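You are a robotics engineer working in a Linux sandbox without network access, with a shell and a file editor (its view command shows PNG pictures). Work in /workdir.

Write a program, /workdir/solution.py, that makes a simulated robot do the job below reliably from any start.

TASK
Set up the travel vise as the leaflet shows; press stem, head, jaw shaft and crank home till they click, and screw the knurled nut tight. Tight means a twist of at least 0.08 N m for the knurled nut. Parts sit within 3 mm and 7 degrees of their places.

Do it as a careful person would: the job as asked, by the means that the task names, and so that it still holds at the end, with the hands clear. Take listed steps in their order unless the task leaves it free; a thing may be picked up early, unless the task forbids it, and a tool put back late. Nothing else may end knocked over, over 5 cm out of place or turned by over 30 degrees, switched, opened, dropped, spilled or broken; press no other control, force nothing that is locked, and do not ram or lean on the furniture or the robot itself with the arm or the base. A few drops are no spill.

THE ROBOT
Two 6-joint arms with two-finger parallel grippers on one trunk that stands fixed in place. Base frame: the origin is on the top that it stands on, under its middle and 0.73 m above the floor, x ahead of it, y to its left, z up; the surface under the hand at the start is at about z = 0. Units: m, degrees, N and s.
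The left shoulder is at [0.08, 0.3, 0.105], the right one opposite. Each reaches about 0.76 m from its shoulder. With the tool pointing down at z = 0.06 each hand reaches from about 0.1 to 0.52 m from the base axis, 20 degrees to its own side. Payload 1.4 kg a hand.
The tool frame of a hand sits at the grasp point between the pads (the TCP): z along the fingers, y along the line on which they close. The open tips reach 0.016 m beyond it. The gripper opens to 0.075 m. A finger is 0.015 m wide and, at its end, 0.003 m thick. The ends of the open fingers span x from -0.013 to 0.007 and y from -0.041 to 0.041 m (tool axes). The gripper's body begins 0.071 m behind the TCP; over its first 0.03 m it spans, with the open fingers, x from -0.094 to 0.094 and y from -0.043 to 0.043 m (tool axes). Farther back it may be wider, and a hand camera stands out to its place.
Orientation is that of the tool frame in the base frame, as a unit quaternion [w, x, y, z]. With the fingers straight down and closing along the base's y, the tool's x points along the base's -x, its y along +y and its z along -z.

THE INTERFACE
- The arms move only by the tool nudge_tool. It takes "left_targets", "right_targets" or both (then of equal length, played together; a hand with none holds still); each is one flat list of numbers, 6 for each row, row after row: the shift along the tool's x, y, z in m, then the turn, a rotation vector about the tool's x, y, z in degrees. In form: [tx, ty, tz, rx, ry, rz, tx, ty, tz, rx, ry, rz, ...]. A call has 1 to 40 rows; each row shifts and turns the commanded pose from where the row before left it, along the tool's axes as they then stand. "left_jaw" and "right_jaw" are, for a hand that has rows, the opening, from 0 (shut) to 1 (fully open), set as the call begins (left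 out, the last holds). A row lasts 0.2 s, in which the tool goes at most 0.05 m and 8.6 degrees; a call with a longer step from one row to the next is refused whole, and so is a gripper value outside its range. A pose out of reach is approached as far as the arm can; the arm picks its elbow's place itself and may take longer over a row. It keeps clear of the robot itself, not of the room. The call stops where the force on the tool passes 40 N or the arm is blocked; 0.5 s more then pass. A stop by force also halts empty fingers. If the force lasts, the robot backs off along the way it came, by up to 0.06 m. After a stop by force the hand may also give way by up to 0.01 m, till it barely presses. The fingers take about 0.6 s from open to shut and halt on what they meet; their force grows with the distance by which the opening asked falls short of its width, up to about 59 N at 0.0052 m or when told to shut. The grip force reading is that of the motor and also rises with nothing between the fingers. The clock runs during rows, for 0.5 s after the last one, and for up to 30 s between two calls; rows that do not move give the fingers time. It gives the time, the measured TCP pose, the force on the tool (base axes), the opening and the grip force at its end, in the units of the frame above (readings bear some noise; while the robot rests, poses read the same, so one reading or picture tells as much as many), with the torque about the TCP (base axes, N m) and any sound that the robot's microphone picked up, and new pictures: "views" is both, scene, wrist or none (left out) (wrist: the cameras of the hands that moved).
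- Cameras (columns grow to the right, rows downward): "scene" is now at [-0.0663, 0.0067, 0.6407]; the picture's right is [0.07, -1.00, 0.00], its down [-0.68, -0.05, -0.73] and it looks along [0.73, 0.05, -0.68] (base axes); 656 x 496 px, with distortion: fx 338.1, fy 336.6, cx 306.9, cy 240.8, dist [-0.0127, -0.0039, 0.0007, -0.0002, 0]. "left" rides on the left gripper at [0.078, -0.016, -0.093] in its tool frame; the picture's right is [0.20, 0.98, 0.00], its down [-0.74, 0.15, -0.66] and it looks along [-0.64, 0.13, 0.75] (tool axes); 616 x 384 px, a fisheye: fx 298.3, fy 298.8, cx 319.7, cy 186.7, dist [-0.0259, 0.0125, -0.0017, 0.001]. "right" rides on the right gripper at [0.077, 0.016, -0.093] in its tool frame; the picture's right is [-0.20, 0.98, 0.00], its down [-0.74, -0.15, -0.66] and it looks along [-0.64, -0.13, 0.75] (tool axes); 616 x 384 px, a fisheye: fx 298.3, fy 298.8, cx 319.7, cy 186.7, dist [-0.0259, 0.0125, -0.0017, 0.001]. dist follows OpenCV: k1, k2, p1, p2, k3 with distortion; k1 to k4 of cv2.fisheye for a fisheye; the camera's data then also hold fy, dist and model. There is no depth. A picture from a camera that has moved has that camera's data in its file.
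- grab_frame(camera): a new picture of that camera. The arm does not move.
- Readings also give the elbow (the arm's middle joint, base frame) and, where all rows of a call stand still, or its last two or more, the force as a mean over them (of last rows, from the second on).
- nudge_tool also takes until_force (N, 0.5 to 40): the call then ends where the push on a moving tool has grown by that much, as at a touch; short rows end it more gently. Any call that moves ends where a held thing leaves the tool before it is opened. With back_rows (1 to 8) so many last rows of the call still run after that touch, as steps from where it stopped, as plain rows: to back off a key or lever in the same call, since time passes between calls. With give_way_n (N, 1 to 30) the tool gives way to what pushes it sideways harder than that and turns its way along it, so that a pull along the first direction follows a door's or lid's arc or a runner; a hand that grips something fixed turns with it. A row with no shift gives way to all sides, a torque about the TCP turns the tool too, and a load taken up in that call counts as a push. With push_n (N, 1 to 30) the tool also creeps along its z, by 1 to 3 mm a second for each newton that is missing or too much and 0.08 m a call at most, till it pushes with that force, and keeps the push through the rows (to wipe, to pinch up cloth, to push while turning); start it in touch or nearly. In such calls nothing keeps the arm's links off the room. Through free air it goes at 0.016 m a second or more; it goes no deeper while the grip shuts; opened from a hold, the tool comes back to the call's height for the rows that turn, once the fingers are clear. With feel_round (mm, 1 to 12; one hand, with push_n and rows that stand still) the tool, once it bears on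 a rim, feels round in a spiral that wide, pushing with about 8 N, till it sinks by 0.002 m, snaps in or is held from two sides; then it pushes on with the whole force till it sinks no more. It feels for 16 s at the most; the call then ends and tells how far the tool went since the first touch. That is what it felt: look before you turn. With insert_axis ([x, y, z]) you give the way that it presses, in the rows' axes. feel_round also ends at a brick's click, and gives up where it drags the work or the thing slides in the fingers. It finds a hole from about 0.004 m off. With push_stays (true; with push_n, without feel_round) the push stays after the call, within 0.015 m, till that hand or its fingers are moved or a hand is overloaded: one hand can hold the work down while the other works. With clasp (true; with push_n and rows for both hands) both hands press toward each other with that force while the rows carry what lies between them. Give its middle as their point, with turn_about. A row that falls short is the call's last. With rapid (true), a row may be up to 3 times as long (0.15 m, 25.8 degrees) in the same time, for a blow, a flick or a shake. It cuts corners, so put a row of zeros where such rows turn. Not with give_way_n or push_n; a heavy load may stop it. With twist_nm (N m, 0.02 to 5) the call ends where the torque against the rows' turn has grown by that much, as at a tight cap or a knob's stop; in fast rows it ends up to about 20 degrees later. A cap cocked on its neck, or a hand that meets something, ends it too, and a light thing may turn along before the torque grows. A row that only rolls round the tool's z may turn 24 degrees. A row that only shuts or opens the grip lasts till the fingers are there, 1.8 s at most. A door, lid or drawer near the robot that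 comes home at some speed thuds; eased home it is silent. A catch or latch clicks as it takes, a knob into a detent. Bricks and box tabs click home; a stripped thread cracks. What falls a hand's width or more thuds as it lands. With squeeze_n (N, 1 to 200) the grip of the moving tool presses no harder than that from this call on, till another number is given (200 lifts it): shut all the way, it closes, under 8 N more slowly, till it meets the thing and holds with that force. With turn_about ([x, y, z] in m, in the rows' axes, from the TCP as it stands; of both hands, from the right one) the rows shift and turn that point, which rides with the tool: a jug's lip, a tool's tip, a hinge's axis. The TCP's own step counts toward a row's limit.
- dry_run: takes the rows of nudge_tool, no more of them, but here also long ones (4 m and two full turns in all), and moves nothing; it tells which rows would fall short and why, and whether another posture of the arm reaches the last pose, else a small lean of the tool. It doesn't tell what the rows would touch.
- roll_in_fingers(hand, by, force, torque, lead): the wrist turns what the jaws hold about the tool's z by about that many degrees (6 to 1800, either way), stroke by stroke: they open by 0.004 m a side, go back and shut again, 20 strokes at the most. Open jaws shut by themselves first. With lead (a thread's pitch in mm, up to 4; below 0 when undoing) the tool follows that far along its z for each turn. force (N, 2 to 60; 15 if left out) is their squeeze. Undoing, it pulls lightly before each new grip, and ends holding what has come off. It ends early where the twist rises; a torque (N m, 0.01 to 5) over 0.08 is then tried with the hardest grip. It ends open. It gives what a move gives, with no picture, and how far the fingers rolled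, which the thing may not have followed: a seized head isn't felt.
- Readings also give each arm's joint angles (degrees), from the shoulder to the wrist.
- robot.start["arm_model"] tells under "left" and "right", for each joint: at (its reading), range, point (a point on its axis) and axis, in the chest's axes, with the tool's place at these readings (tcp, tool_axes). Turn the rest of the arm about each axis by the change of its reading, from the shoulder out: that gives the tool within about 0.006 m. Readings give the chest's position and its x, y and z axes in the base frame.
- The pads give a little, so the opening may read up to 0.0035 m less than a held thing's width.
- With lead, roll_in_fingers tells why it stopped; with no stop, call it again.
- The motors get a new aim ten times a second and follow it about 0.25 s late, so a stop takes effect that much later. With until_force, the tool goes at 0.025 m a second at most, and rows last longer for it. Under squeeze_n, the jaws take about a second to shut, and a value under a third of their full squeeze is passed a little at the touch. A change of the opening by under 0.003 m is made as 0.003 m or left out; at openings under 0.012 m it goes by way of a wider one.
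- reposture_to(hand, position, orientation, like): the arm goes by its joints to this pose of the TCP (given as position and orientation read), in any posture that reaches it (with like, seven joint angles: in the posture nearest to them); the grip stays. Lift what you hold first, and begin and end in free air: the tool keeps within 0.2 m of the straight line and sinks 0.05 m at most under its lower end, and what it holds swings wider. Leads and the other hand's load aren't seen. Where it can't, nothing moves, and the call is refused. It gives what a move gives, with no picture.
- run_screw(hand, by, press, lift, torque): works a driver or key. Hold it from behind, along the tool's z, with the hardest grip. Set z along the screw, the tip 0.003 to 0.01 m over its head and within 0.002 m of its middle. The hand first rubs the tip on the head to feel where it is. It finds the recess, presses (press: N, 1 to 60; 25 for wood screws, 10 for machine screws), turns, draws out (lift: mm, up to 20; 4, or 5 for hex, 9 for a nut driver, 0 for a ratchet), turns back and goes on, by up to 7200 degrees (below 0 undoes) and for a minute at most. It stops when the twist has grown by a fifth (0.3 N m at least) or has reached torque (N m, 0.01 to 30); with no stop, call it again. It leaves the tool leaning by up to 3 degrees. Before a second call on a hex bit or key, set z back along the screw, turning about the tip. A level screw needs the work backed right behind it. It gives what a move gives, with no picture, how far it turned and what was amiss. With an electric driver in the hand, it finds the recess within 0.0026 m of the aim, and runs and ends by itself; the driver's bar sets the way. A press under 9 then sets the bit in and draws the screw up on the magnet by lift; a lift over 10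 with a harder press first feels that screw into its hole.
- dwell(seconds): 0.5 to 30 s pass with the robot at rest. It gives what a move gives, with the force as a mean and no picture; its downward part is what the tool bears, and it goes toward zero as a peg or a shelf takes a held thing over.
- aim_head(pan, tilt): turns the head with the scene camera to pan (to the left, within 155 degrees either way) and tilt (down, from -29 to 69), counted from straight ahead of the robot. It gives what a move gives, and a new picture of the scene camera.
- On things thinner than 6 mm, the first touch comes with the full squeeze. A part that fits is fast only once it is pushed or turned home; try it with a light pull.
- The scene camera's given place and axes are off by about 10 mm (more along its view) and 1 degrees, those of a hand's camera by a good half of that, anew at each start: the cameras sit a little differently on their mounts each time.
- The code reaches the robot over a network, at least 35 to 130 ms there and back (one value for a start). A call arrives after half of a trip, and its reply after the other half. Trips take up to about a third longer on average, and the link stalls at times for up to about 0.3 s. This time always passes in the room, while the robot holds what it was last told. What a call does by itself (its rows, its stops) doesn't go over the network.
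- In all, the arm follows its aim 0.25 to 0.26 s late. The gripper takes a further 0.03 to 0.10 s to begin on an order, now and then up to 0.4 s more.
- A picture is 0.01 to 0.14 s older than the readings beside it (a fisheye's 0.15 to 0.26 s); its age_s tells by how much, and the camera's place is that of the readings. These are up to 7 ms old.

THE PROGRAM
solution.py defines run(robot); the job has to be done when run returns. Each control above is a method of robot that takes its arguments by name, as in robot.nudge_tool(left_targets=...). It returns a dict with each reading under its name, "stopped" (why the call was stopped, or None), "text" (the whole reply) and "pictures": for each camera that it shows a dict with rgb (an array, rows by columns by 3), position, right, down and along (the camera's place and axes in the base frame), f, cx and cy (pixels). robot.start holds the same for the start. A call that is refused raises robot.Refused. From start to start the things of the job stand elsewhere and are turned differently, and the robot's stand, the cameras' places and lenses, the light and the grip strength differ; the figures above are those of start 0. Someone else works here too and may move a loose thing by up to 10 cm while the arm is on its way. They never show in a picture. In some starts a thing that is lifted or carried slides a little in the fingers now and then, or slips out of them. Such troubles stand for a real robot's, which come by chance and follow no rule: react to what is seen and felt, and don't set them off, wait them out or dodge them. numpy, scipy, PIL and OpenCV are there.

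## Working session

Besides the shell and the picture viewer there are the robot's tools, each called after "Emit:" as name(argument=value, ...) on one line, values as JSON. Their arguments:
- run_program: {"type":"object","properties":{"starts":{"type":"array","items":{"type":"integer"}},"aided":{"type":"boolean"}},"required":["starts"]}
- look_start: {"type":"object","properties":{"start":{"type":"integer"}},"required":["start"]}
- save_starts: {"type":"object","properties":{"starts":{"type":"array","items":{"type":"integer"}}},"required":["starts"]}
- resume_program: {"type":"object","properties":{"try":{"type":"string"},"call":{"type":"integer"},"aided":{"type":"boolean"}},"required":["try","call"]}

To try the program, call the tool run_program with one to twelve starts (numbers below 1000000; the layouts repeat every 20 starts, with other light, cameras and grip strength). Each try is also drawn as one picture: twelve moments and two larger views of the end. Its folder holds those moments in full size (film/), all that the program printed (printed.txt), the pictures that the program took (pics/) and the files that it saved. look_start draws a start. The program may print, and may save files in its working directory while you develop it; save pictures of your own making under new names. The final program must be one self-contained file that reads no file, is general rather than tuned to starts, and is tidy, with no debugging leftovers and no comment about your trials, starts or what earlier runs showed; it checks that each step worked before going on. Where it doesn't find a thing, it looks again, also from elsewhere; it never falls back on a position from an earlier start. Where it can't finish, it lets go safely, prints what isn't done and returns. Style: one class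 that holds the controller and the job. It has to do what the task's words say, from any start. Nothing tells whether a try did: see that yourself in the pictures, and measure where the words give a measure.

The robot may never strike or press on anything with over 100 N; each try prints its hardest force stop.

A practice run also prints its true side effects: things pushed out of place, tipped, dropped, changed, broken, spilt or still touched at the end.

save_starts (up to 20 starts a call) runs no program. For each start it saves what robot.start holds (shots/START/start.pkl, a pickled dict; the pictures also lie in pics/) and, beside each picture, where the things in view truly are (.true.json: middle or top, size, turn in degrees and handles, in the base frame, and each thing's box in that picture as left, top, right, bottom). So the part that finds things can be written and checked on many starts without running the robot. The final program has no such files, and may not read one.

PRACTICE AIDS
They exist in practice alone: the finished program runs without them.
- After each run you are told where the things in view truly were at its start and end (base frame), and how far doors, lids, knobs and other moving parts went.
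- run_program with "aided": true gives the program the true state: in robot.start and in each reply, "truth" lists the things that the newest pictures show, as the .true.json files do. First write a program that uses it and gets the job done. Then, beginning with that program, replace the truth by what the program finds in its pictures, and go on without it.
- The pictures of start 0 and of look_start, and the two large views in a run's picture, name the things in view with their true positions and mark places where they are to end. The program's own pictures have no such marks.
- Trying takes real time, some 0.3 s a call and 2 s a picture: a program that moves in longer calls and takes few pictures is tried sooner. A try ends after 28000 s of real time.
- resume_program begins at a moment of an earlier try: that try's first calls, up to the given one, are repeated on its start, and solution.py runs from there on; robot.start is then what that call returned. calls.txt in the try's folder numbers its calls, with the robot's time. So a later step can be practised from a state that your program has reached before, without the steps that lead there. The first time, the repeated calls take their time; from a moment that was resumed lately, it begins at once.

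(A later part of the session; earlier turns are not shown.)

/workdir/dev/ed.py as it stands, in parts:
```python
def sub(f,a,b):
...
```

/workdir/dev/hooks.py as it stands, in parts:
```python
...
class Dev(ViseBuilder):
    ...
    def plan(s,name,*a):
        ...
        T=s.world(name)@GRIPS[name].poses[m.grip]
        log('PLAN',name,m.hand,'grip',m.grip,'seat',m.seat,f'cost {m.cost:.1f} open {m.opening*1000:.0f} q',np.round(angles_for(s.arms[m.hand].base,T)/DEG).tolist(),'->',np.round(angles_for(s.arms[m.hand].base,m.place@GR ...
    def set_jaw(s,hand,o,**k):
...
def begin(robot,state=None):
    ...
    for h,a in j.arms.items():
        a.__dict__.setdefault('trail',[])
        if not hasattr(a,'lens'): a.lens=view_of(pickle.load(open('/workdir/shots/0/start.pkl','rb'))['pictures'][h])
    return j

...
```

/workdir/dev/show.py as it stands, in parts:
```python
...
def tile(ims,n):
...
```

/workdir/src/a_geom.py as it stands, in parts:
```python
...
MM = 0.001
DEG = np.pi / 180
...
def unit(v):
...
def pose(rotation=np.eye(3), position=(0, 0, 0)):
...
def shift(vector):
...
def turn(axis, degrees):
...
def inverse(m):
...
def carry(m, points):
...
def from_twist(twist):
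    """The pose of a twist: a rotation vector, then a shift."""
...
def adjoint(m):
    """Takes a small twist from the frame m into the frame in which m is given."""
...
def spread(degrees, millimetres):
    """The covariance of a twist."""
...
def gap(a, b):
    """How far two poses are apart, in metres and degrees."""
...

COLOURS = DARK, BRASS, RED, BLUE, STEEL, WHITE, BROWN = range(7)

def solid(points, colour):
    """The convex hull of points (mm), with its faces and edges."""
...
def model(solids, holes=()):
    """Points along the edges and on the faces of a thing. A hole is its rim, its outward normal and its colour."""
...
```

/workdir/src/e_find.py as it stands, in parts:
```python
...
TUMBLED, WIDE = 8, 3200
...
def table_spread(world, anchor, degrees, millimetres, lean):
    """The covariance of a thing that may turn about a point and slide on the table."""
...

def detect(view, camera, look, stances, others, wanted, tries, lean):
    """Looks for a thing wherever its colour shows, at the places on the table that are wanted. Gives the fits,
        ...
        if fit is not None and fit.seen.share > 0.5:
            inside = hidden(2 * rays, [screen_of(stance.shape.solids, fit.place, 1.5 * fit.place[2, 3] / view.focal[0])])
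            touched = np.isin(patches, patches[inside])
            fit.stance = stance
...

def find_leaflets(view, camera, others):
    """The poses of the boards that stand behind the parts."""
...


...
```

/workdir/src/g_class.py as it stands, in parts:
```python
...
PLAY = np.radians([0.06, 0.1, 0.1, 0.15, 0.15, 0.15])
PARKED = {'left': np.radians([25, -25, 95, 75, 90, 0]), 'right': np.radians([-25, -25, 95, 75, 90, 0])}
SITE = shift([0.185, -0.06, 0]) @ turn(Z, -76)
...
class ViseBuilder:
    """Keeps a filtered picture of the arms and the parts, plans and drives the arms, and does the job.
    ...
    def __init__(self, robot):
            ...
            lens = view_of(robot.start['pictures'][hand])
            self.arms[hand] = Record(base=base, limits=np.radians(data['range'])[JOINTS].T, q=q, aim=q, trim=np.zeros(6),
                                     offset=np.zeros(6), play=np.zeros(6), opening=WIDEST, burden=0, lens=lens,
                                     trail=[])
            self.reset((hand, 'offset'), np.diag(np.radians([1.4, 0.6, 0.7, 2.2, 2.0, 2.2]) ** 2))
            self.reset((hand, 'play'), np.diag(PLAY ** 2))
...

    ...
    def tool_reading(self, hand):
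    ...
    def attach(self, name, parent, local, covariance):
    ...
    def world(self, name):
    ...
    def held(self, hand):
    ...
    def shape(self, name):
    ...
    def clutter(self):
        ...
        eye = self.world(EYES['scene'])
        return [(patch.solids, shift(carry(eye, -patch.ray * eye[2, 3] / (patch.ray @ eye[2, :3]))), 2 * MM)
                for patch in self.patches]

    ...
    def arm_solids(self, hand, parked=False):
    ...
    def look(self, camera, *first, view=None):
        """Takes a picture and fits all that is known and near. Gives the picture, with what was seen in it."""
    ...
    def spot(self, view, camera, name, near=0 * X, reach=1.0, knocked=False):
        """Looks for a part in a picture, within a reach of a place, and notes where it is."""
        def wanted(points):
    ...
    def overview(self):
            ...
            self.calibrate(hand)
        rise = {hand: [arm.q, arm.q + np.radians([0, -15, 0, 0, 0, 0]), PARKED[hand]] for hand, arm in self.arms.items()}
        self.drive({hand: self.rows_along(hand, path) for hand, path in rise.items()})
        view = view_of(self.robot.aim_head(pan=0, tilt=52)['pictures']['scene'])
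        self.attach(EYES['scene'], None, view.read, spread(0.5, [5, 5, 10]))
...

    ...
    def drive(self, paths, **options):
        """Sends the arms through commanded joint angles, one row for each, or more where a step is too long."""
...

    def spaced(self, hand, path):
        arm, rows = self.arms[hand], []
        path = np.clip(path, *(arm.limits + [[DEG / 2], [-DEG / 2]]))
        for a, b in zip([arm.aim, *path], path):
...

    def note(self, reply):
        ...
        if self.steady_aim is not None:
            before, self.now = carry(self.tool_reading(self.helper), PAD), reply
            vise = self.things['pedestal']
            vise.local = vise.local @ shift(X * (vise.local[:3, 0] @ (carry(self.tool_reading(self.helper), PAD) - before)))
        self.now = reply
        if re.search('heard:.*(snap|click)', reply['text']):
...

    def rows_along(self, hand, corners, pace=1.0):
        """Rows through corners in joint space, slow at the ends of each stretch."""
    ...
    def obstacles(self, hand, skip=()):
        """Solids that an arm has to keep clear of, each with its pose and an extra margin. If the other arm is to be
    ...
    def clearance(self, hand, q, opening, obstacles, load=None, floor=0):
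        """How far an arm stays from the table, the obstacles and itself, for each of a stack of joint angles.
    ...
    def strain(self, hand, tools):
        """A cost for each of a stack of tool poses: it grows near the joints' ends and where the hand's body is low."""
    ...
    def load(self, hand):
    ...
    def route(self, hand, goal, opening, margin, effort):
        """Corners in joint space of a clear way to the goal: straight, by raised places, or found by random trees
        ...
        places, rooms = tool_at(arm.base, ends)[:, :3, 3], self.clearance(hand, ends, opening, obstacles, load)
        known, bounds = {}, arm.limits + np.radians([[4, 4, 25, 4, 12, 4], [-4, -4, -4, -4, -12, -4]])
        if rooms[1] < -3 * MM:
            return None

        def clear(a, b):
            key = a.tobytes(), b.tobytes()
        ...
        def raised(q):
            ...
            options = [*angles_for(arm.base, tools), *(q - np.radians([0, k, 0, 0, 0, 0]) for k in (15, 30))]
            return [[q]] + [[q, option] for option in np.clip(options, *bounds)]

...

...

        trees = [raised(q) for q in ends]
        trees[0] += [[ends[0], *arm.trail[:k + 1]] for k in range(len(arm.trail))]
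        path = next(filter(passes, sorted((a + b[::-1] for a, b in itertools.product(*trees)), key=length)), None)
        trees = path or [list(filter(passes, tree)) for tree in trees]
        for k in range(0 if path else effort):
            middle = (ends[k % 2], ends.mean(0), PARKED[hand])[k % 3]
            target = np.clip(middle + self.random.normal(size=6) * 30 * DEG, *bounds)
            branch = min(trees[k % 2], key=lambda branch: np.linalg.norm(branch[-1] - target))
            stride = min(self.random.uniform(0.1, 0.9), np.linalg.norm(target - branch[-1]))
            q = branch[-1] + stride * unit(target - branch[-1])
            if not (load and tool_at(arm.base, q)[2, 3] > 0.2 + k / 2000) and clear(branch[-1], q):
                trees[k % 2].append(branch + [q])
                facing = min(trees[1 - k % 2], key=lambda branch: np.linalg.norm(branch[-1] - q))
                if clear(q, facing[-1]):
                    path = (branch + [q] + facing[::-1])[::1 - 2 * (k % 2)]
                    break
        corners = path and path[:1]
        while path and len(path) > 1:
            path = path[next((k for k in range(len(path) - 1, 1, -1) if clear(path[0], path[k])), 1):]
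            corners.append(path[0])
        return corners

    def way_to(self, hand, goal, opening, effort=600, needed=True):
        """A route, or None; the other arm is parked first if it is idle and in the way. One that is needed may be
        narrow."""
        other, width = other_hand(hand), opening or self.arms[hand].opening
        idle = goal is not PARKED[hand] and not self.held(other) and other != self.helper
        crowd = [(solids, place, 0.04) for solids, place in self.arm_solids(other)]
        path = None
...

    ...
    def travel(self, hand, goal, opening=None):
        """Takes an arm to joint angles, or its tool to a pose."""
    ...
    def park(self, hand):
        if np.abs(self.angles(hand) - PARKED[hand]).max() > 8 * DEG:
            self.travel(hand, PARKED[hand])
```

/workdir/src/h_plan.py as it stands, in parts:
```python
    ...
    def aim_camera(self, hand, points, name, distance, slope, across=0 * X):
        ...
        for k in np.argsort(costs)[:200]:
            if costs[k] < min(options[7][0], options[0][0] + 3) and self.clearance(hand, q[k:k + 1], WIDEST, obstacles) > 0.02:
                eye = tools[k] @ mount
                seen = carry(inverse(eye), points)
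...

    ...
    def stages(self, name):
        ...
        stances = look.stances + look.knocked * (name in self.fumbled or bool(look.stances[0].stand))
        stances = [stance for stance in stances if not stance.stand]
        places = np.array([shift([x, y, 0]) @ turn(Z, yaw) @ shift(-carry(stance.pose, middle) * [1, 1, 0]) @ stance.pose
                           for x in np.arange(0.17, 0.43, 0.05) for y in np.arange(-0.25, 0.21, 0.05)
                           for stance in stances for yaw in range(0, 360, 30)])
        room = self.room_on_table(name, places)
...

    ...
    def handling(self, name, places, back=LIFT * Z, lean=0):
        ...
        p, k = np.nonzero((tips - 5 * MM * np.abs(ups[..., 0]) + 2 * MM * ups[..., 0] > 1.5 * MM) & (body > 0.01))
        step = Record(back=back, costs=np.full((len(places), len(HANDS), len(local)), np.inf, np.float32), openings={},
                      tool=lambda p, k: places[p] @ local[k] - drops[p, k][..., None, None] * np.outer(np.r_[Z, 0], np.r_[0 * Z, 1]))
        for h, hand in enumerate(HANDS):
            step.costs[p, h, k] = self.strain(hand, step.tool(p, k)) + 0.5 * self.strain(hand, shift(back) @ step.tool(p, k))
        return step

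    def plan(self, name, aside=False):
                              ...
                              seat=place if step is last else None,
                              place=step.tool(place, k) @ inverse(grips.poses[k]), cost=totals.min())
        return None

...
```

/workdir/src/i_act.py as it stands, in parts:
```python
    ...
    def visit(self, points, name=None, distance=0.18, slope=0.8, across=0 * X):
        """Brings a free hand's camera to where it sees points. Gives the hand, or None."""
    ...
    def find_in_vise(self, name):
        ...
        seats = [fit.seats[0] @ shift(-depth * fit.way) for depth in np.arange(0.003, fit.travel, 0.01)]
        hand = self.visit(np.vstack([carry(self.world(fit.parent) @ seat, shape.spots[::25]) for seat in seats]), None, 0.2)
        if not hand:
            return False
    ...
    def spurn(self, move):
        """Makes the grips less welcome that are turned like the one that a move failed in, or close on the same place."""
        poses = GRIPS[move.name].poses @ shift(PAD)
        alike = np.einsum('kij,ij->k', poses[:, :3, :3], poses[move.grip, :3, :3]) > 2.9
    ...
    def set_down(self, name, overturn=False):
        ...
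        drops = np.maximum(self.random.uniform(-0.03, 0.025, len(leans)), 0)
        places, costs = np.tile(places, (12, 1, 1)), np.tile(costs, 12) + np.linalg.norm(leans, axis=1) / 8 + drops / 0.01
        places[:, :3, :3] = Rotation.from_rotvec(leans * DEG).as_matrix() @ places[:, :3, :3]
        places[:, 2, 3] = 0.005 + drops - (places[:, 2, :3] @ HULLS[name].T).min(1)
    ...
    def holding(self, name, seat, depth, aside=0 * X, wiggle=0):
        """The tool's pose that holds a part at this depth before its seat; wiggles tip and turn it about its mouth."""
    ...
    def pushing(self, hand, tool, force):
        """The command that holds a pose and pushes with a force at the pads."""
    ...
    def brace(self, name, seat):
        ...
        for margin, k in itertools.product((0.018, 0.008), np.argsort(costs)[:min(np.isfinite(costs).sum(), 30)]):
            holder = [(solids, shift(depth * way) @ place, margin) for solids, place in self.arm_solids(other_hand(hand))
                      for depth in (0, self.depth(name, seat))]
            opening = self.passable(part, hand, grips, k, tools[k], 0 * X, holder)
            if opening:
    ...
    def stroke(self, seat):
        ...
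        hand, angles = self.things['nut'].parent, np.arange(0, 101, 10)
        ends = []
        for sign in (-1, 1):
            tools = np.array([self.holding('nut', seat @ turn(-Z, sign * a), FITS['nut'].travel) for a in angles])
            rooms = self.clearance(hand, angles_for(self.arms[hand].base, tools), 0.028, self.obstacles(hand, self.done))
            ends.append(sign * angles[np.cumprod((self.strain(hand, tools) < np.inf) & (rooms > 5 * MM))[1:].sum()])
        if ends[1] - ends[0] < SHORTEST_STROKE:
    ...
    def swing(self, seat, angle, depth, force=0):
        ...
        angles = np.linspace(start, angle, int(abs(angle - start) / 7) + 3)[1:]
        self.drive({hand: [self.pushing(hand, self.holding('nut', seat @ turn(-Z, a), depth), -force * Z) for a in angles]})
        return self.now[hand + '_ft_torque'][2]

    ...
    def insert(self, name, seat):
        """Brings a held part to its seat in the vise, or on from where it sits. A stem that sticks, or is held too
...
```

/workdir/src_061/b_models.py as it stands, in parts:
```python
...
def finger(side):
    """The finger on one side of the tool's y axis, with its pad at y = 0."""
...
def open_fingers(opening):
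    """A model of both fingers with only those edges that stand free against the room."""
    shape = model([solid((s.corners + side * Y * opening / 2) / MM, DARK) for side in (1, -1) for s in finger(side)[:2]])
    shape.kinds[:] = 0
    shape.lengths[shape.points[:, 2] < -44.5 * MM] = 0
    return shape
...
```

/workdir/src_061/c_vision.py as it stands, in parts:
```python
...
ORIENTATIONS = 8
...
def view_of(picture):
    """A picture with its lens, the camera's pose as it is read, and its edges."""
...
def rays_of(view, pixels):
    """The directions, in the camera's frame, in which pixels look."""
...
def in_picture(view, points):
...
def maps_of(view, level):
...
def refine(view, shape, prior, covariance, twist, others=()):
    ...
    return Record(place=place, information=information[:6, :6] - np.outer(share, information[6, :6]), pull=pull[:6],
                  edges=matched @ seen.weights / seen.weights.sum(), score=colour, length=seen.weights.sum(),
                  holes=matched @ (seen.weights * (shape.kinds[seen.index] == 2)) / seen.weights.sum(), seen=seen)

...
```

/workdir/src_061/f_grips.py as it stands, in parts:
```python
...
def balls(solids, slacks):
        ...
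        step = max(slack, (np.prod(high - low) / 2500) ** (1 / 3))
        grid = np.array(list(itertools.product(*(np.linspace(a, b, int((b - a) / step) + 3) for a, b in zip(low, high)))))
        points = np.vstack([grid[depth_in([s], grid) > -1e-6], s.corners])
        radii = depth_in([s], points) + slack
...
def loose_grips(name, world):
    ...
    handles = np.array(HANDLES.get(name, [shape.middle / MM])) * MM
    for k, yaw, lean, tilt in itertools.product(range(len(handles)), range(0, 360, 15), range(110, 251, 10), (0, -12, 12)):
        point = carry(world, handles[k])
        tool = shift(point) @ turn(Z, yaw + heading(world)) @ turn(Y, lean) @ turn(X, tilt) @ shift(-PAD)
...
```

```bash
cd /workdir && python - <<'E'
import sys,re; sys.path.insert(0,'dev')
from ed import *
sub('src/b_models.py','''    shape = model([solid((s.corners + side * Y * opening / 2) / MM, DARK) for side in (1, -1) for s in finger(side)[:2]])
''','''    shape = model([solid((s.corners + side * Y * opening / 2) / MM, DARK)
                   for side in (1, -1) for s in finger(side)[:2]])
''')
sub('src/e_find.py','''            inside = hidden(2 * rays, [screen_of(stance.shape.solids, fit.place, 1.5 * fit.place[2, 3] / view.focal[0])])
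''','''            margin = 1.5 * fit.place[2, 3] / view.focal[0]
            inside = hidden(2 * rays, [screen_of(stance.shape.solids, fit.place, margin)])
''')
sub('src/f_grips.py','''        grid = np.array(list(itertools.product(*(np.linspace(a, b, int((b - a) / step) + 3) for a, b in zip(low, high)))))
''','''        ticks = [np.linspace(a, b, int((b - a) / step) + 3) for a, b in zip(low, high)]
        grid = np.array(list(itertools.product(*ticks)))
''')
sub('src/f_grips.py','''    for k, yaw, lean, tilt in itertools.product(range(len(handles)), range(0, 360, 15), range(110, 251, 10), (0, -12, 12)):
''','''    attitudes = range(0, 360, 15), range(110, 251, 10), (0, -12, 12)
    for k, yaw, lean, tilt in itertools.product(range(len(handles)), *attitudes):
''')
sub('src/g_class.py','''            self.arms[hand] = Record(base=base, limits=np.radians(data['range'])[JOINTS].T, q=q, aim=q, trim=np.zeros(6),
                                     offset=np.zeros(6), play=np.zeros(6), opening=WIDEST, burden=0, lens=lens,
                                     trail=[])
''','''            self.arms[hand] = Record(base=base, limits=np.radians(data['range'])[JOINTS].T, q=q, aim=q, trail=[],
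                                     trim=np.zeros(6), offset=np.zeros(6), play=np.zeros(6), opening=WIDEST,
                                     burden=0, lens=lens)
''')
sub('src/g_class.py','''        rise = {hand: [arm.q, arm.q + np.radians([0, -15, 0, 0, 0, 0]), PARKED[hand]] for hand, arm in self.arms.items()}
        self.drive({hand: self.rows_along(hand, path) for hand, path in rise.items()})
''','''        rise = np.radians([0, -15, 0, 0, 0, 0])
        self.drive({hand: self.rows_along(hand, [arm.q, arm.q + rise, PARKED[hand]])
                    for hand, arm in self.arms.items()})
''')
sub('src/g_class.py','''            before, self.now = carry(self.tool_reading(self.helper), PAD), reply
            vise = self.things['pedestal']
            vise.local = vise.local @ shift(X * (vise.local[:3, 0] @ (carry(self.tool_reading(self.helper), PAD) - before)))
''','''            before, self.now = carry(self.tool_reading(self.helper), PAD), reply
            vise, moved = self.things['pedestal'], carry(self.tool_reading(self.helper), PAD) - before
            vise.local = vise.local @ shift(X * (vise.local[:3, 0] @ moved))
''')
sub('src/h_plan.py','''            if costs[k] < min(options[7][0], options[0][0] + 3) and self.clearance(hand, q[k:k + 1], WIDEST, obstacles) > 0.02:
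''','''            promising = costs[k] < min(options[7][0], options[0][0] + 3)
            if promising and self.clearance(hand, q[k:k + 1], WIDEST, obstacles) > 0.02:
''')
sub('src/h_plan.py','''        stances = [stance for stance in stances if not stance.stand]
        places = np.array([shift([x, y, 0]) @ turn(Z, yaw) @ shift(-carry(stance.pose, middle) * [1, 1, 0]) @ stance.pose
                           for x in np.arange(0.17, 0.43, 0.05) for y in np.arange(-0.25, 0.21, 0.05)
''','''        stances = [shift(-carry(stance.pose, middle) * [1, 1, 0]) @ stance.pose
                   for stance in stances if not stance.stand]
        places = np.array([shift([x, y, 0]) @ turn(Z, yaw) @ stance
                           for x in np.arange(0.17, 0.43, 0.05) for y in np.arange(-0.25, 0.21, 0.05)
''')
sub('src/h_plan.py','''        step = Record(back=back, costs=np.full((len(places), len(HANDS), len(local)), np.inf, np.float32), openings={},
                      tool=lambda p, k: places[p] @ local[k] - drops[p, k][..., None, None] * np.outer(np.r_[Z, 0], np.r_[0 * Z, 1]))
        for h, hand in enumerate(HANDS):
            step.costs[p, h, k] = self.strain(hand, step.tool(p, k)) + 0.5 * self.strain(hand, shift(back) @ step.tool(p, k))
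        return step
''','''
        def tool(place, grip):
            return places[place] @ local[grip] - drops[place, grip][..., None, None] * (shift(Z) - np.eye(4))
        tools, costs = tool(p, k), np.full((len(places), len(HANDS), len(local)), np.inf, np.float32)
        for h, hand in enumerate(HANDS):
            costs[p, h, k] = self.strain(hand, tools) + 0.5 * self.strain(hand, shift(back) @ tools)
        return Record(back=back, costs=costs, tool=tool, openings={})
''')
sub('src/i_act.py','''        hand = self.visit(np.vstack([carry(self.world(fit.parent) @ seat, shape.spots[::25]) for seat in seats]), None, 0.2)
''','''        points = np.vstack([carry(self.world(fit.parent) @ seat, shape.spots[::25]) for seat in seats])
        hand = self.visit(points, None, 0.2)
''')
sub('src/i_act.py','''        """Makes the grips less welcome that are turned like the one that a move failed in, or close on the same place."""
''','''        """Makes those grips less welcome that are turned like the one of a failed move, or close on the same place."""
''')
sub('src/i_act.py','''        places, costs = np.tile(places, (12, 1, 1)), np.tile(costs, 12) + np.linalg.norm(leans, axis=1) / 8 + drops / 0.01
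''','''        places = np.tile(places, (12, 1, 1))
        costs = np.tile(costs, 12) + np.linalg.norm(leans, axis=1) / 8 + drops / 0.01
''')
sub('src/i_act.py','''            holder = [(solids, shift(depth * way) @ place, margin) for solids, place in self.arm_solids(other_hand(hand))
                      for depth in (0, self.depth(name, seat))]
''','''            holder = [(solids, shift(depth * way) @ place, margin)
                      for solids, place in self.arm_solids(other_hand(hand)) for depth in (0, self.depth(name, seat))]
''')
sub('src/i_act.py','''        ends = []
        for sign in (-1, 1):
''','''        obstacles, ends = self.obstacles(hand, self.done), []
        for sign in (-1, 1):
''')
sub('src/i_act.py','''0.028, self.obstacles(hand, self.done))
''','''0.028, obstacles)
''')
sub('src/i_act.py','''        self.drive({hand: [self.pushing(hand, self.holding('nut', seat @ turn(-Z, a), depth), -force * Z) for a in angles]})
''','''        tools = [self.holding('nut', seat @ turn(-Z, a), depth) for a in angles]
        self.drive({hand: [self.pushing(hand, tool, -force * Z) for tool in tools]})
''')
sub('src/g_class.py','''            self.travel(hand, PARKED[hand])

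''','''            self.travel(hand, PARKED[hand])
''')
E
awk 'length>120 {print FILENAME":"FNR": "$0}' src/*.py
cat > dev/lint.py <<'E'
import ast,glob,re,collections
S=''.join(open(f).read() for f in sorted(glob.glob('/workdir/src/[a-z]_*.py'))); T=ast.parse(S)
used=collections.Counter(n.id for n in ast.walk(T) if isinstance(n,ast.Name) and isinstance(n.ctx,ast.Load))
used+=collections.Counter(n.attr for n in ast.walk(T) if isinstance(n,ast.Attribute) and isinstance(n.ctx,ast.Load))
for n in ast.walk(T):
    if isinstance(n,ast.FunctionDef):
        if not used[n.name]: print('unused def',n.name)
        loads={m.id for m in ast.walk(n) if isinstance(m,ast.Name) and isinstance(m.ctx,ast.Load)}
        for m in ast.walk(n):
            if isinstance(m,ast.Name) and isinstance(m.ctx,ast.Store) and m.id not in loads and m.id!='_': print('unused local',n.name,m.id)
        for a in n.args.args:
            if a.arg not in loads and a.arg!='self': print('unused arg',n.name,a.arg)
        if n.end_lineno-n.lineno>40: print('long',n.name,n.end_lineno-n.lineno)
    if isinstance(n,ast.Call) and getattr(n.func,'id','')=='Record':
        for k in n.keywords:
            if not used[k.arg] or not any(isinstance(m,ast.Attribute) and m.attr==k.arg for m in ast.walk(T)): print('unused field',k.arg)
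for n in T.body:
    if isinstance(n,ast.Assign):
        for m in ast.walk(n):
            if isinstance(m,ast.Name) and isinstance(m.ctx,ast.Store) and not used[m.id]: print('unused const',m.id)
    if isinstance(n,(ast.Import,ast.ImportFrom)):
        for a in n.names:
            if not used[(a.asname or a.name)]: print('unused import',a.name)
print('no docstring:',[n.name for n in ast.walk(T) if isinstance(n,ast.FunctionDef) and not ast.get_docstring(n) and n.end_lineno-n.lineno>5])
print('blank runs',[S[:m.start()].count('\n') for m in re.finditer(r'\n\n\n\n|\n\n\n +',S)],'lines',S.count('\n'))
E
python dev/lint.py
```

```text
long detect 55
unused def run
unused def __init__
long route 55
long plan 57
unused field length
unused field cost
unused const COLOURS
no docstring: ['__init__', 'spaced', 'wanted', 'clear', 'holds']
blank runs [1651] lines 2365
```

```bash
cd /workdir && cp -r src src_063a && python - <<'E'
import sys,re; sys.path.insert(0,'dev')
from ed import *
sub('src/a_geom.py','COLOURS = DARK,','DARK,')
sub('src/c_vision.py','''score=colour, length=seen.weights.sum(),
                  holes=matched @ (seen.weights * (shape.kinds[seen.index] == 2)) / seen.weights.sum(), seen=seen)''','''score=colour, seen=seen,
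                  holes=matched @ (seen.weights * (shape.kinds[seen.index] == 2)) / seen.weights.sum())''')
sub('src/h_plan.py',''', cost=totals.min())''',''')''')
sub('dev/hooks.py',"f'cost {m.cost:.1f} open","f'open")
s=open('src/e_find.py').read()
i=s.index('def detect('); k=s.index('def find_leaflets')
s=s[:i]+'''def guesses_at(view, camera, look, stance, spots, tumbled):
    """For each turn of a stance, its best pose and score with the anchor on one of these spots."""
    step, places, tips = 15, 80, np.outer((-5, 0, 5), Z * DEG)
    if tumbled:
        step, places, tips = 30, 12, np.random.default_rng(0).uniform(-17, 17, (80, 3)) * DEG
    back, middle = inverse(camera), spots.mean(0)
    level = 1 if np.linalg.norm(middle - camera[:3, 3]) > 0.3 else 2
    moves = np.array([np.r_[tip, spot - middle] for tip in tips for spot in spots[::len(spots) // places + 1]])
    for yaw in range(0, look.period if abs(stance.pose[2, 2]) > 0.9 else 360, step):
        world = shift(middle) @ turn(Z, yaw) @ shift(-carry(stance.pose, look.anchor)) @ stance.pose
        seen = outline(view, stance.shape, back @ world)
        if seen.share > 0.5 and seen.lengths.sum() > 15:
            twists = moves @ adjoint(inverse(world) @ shift(middle)).T
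            value = scores(view, level, probes(view, seen, back @ world, 50), twists)
            yield value.max(), stance, world @ from_twist(twists[value.argmax()])


def detect(view, camera, look, stances, others, wanted, tries, lean):
    """Looks for a thing wherever its colour shows, at the places on the table that are wanted. Gives the fits,
    best first; their worth is raised where holes show, and lowered where the colour reaches beyond the thing."""
    mask = maps_of(view, 0)[ORIENTATIONS + look.colour] > 0.3
    every = mask.sum() // 15000 + 1
    patches = cv2.connectedComponents(mask.astype(np.uint8))[1][mask][::every]
    rays = rays_of(view, np.argwhere(mask)[::every, ::-1].astype(float))
    keep = np.nonzero(in_picture(view, rays) & (rays @ camera[2, :3] < -0.2))[0]
    heights = [carry(stance.pose, look.anchor)[2] for stance in stances]
    keep = keep[~hidden(at_height(camera, rays[keep], max(heights)), others)]
    rays, patches, guesses = rays[keep], patches[keep], []
    for stance, height in zip(stances, heights):
        points = carry(camera, at_height(camera, rays, height))
        points = points[wanted(points[:, :2])]
        cells, member = np.unique(np.floor(points[:, :2] / max(0.04, 0.12 * camera[2, 3])), axis=0, return_inverse=True)
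        for spots in (points[member.ravel() == cell] for cell in range(len(cells))):
            pixel = np.linalg.norm(spots.mean(0) - camera[:3, 3]) / view.focal[0]
            if len(spots) * every * pixel ** 2 >= look.area * MM ** 2:
                guesses += guesses_at(view, camera, look, stance, spots, lean >= TUMBLED)
    back, fits, taken = inverse(camera), [], []
    for _, stance, world in sorted(guesses, key=lambda guess: -guess[0]):
        near = [other for other in taken if gap(other @ shift(look.anchor), world @ shift(look.anchor))[0] < 0.02]
        if len(near) > tries / 2 or any(gap(other, world)[1] < 20 for other in near):
            continue
        taken.append(world)
        covariance = table_spread(world, look.anchor, 7, max(lean, 4), lean)
        twist, _ = search(view, stance.shape, back @ world, covariance, others, particles=400)
        fit = refine(view, stance.shape, back @ world, covariance, twist, others)
        if fit is not None and fit.seen.share > 0.5:
            margin = 1.5 * fit.place[2, 3] / view.focal[0]
            inside = hidden(2 * rays, [screen_of(stance.shape.solids, fit.place, margin)])
            beyond = 1 - inside.sum() / max(np.isin(patches, patches[inside]).sum(), 1)
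            shadowy = view.fisheye and look.colour == DARK
            fit.stance, fit.worth = stance, quality(fit) + 0.25 * fit.holes - (0.1 if shadowy else 0.3) * beyond
            fits.append(fit)
        if len(taken) == tries:
            break
    return sorted(fits, key=lambda fit: -fit.worth)


'''+s[k:]
s=s.replace('''def guesses_at(''','''def at_height(camera, rays, height):
    """Where rays of a camera reach a height over the table, in its own frame."""
    return rays * ((height - camera[2, 3]) / (rays @ camera[2, :3]))[..., None]


def guesses_at(''')
open('src/e_find.py','w').write(s)
sub('src/g_class.py','''        return [(patch.solids, shift(carry(eye, -patch.ray * eye[2, 3] / (patch.ray @ eye[2, :3]))), 2 * MM)
                for patch in self.patches]''','''        return [(patch.solids, shift(carry(eye, at_height(eye, patch.ray, 0))), 2 * MM) for patch in self.patches]''')

s=open('src/g_class.py').read()
i=s.index("        trees = [raised(q) for q in ends]"); k=s.index("    def way_to(")
s=s[:i]+'''        trees = [raised(q) for q in ends]
        trees[0] += [[ends[0], *arm.trail[:k + 1]] for k in range(len(arm.trail))]
        path = next(filter(passes, sorted((a + b[::-1] for a, b in itertools.product(*trees)), key=length)), None)
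        path = path or self.grow(hand, [list(filter(passes, tree)) for tree in trees], clear, effort)
        corners = path and path[:1]
        while path and len(path) > 1:
            path = path[next((k for k in range(len(path) - 1, 1, -1) if clear(path[0], path[k])), 1):]
            corners.append(path[0])
        return corners

    def grow(self, hand, trees, clear, effort):
        """Lets two trees of clear paths grow at random until they meet. Gives the path from root to root, or None."""
        ends = np.array([tree[0][0] for tree in trees])
        for k in range(effort):
            middle = (ends[k % 2], ends.mean(0), PARKED[hand])[k % 3]
            target = np.clip(middle + self.random.normal(size=6) * 30 * DEG, *self.arms[hand].bounds)
            branch = min(trees[k % 2], key=lambda branch: np.linalg.norm(branch[-1] - target))
            stride = min(self.random.uniform(0.1, 0.9), np.linalg.norm(target - branch[-1]))
            q = branch[-1] + stride * unit(target - branch[-1])
            high = self.held(hand) and tool_at(self.arms[hand].base, q)[2, 3] > 0.2 + k / 2000
            if not high and clear(branch[-1], q):
                trees[k % 2].append(branch + [q])
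                facing = min(trees[1 - k % 2], key=lambda branch: np.linalg.norm(branch[-1] - q))
                if clear(q, facing[-1]):
                    return (branch + [q] + facing[::-1])[::1 - 2 * (k % 2)]
        return None

'''+s[k:]
open('src/g_class.py','w').write(s)
sub('src/g_class.py','''        known, bounds = {}, arm.limits + np.radians([[4, 4, 25, 4, 12, 4], [-4, -4, -4, -4, -12, -4]])
        if rooms[1] < -3 * MM:
            return None
''','''        if rooms[1] < -3 * MM:
            return None
        known = {}
''')
sub('src/g_class.py','np.clip(options, *bounds)]','np.clip(options, *arm.bounds)]')
sub('src/g_class.py','''            self.arms[hand] = Record(base=base, limits=np.radians(data['range'])[JOINTS].T, q=q, aim=q, trail=[],
                                     trim=np.zeros(6), offset=np.zeros(6), play=np.zeros(6), opening=WIDEST,
                                     burden=0, lens=lens)
''','''            limits = np.radians(data['range'])[JOINTS].T
            self.arms[hand] = Record(base=base, limits=limits, bounds=limits + INSET, q=q, aim=q, trail=[],
                                     trim=np.zeros(6), offset=np.zeros(6), play=np.zeros(6), opening=WIDEST,
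                                     burden=0, lens=lens)
''')
sub('src/g_class.py','''PARKED = {''','''INSET = np.radians([[4, 4, 25, 4, 12, 4], [-4, -4, -4, -4, -12, -4]])
PARKED = {''')
sub('dev/hooks.py',"        a.__dict__.setdefault('trail',[])\n","        a.__dict__.setdefault('trail',[]); a.bounds=a.limits+INSET\n")
sub('src/g_class.py','''    def spaced(self, hand, path):
''','''    def spaced(self, hand, path):
        """The path within the joints' ends, with its long steps split up."""
''')
E
tail -c 200 src/g_class.py | cat -A | tail -4; head -3 src/h_plan.py | cat -A; python dev/lint.py; cat dev/t11.py | head -40
```

```text
$
    def park(self, hand):$
        if np.abs(self.angles(hand) - PARKED[hand]).max() > 8 * DEG:$
            self.travel(hand, PARKED[hand])$
$
    def reachable(self, hand, tool):$
        """A pose, turned about the TCP as far as the ends of the joints need it to be."""$
unused def run
unused def __init__
long route 43
long plan 57
no docstring: ['__init__', 'wanted', 'clear', 'holds']
blank runs [1662] lines 2376
from shots import *
class R: pass
def world_of(s):
    st,W=load(s); r=R(); r.start=st; j=ViseBuilder(r)
    for h in HANDS: j.arms[h].q=j.arms[h].aim=PARKED[h]
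    for n in LOOKS: j.lay(n,W[n],1,1)
    T={t['name']:t for t in json.load(open(f'/workdir/shots/{s}/pics/000_scene.true.json'))['things']}
    c=W['cradle'][:3,3]
    for k in(0,1): j.attach(f'leaflet {k}',None,shift([c[0]+.243,c[1]+.56*k,0]),spread(1,1))
    return j
def haul(j,n):
    try: return f' {n}HAUL'+j.plan_haul(n)[0]
    except RuntimeError: return f' {n}!!'
if __name__=='__main__':
  for s in map(int,sys.argv[1:]):
    j=world_of(s); out=f'{s}:'
    def show(n,m,t): return f" {n[:3]}{m.hand[0].upper()}{'' if m.seat is not None else '>'}{m.cost:.1f}"+(f'({t:.0f}s)' if t>3 else '')
    for n in LOOKS:
        if n!='pedestal' and distance_to(WORK_ROOM,j.site,np.c_[carry(j.world(n),LOAD_BALLS[n][:,:3]),LOAD_BALLS[n][:,3]])<0:
            t=time.time()
            m=j.plan(n,True)
            if m: j.lay(n,m.place,1,1); out+=show(n,m,time.time()-t)
            else: out+=haul(j,n)
    out+=' |'
    for n in ['pedestal',*FITS]:
        for k in range(4):
            t=time.time()
            m=j.plan(n)
            if m is None: out+=haul(j,n); break
            out+=show(n,m,time.time()-t)
            if m.seat is not None: break
            j.lay(n,m.place,1,1)
        if n=='pedestal': j.lay(n,j.site,1,1)
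        else: j.attach(n,FITS[n].parent,FITS[n].seats[0],spread(1,1))
        j.done.append(n)
    print(out,flush=True)
```

```bash
cd /workdir && cat src/[a-z]_*.py | sed -n 1658,1668p | cat -A | cut -c1-80; cat > dev/t55.py <<'E'
"""old against new: detection, plans and routes"""
import os; os.environ["OMP_NUM_THREADS"]=os.environ["OPENBLAS_NUM_THREADS"]="1"
import glob,pickle,sys,time,types,numpy as np
st=pickle.load(open('/workdir/shots/3/start.pkl','rb'))
res=[]
for d in sys.argv[1:]:
    g={}; exec(''.join(open(f).read() for f in sorted(glob.glob(f'/workdir/{d}/[a-y]_*.py'))),g); M=types.SimpleNamespace(**g)
    j=M.ViseBuilder(types.SimpleNamespace(start=st)); v=M.view_of(st['pictures']['scene']); j.attach('scene eye',None,v.read,M.spread(.5,[5,5,10]))
    t=time.time(); out=[]
    for n in M.LOOKS:
        out.append(j.world(n) if j.spot(v,'scene',n) else np.zeros((4,4)))
    print(d,time.time()-t); t=time.time()
    for h in M.HANDS: j.arms[h].q=j.arms[h].aim=M.PARKED[h]
    for n in ('pedestal','head','crank'):
        m=j.plan(n); out.append(m.place); q=M.angles_for(j.arms[m.hand].base,j.world(n)@M.GRIPS[n].poses[m.grip]@M.shift(-.04*M.Z))
        p=j.route(m.hand,q,.05,.016,600); out+=p or []; print(n,m.hand,m.grip,p and len(p))
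    q=np.radians([-70,20,100,50,90,100]); j.arms['left'].q=np.radians([60,50,100,-20,30,-100]); p=j.route('left',q,.05,.03,600); out+=p or []; print(p and len(p),time.time()-t)
    res.append(np.concatenate([o.ravel() for o in out]))
print(len(res[0]),len(res[1]),np.abs(res[0]-res[1]).max())
E
python dev/t55.py src_063a src
```

```text
            costs += np.where(steep(name, poses), 0, 2 if name == 'stem' and not
        if name == 'nut':$
            for sign, (stroke, most) in itertools.product((-1, 1), ((SHORTEST_ST
                turned_seats = seats @ turn(Z, sign * stroke / 2)$
                costs += np.minimum(self.handling(name, turned_seats, FITS[name]
        return costs$
$
$
    # ------------------------------------------------------------ finding$
$
    def nearest_hands(self, point):$
src_063a 9.645153999328613
pedestal left 24 2
head right 131 2
crank right 215 2
4 2.242290496826172
src 9.777865171432495
pedestal left 24 2
head right 131 2
crank right 215 2
4 2.269113540649414
252 252 0.0
```

```bash
cd /workdir && python - <<'E'
s=open('src/h_plan.py').read().rstrip('\n')+'\n'; open('src/h_plan.py','w').write(s)
E
python dev/lint.py | tail -1; rm -rf src_063a; cp -r src src_063; sed -i 's/{m.cost:.1f}//' dev/t11.py; bash dev/full.sh
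```

```text
blank runs [] lines 2375
```

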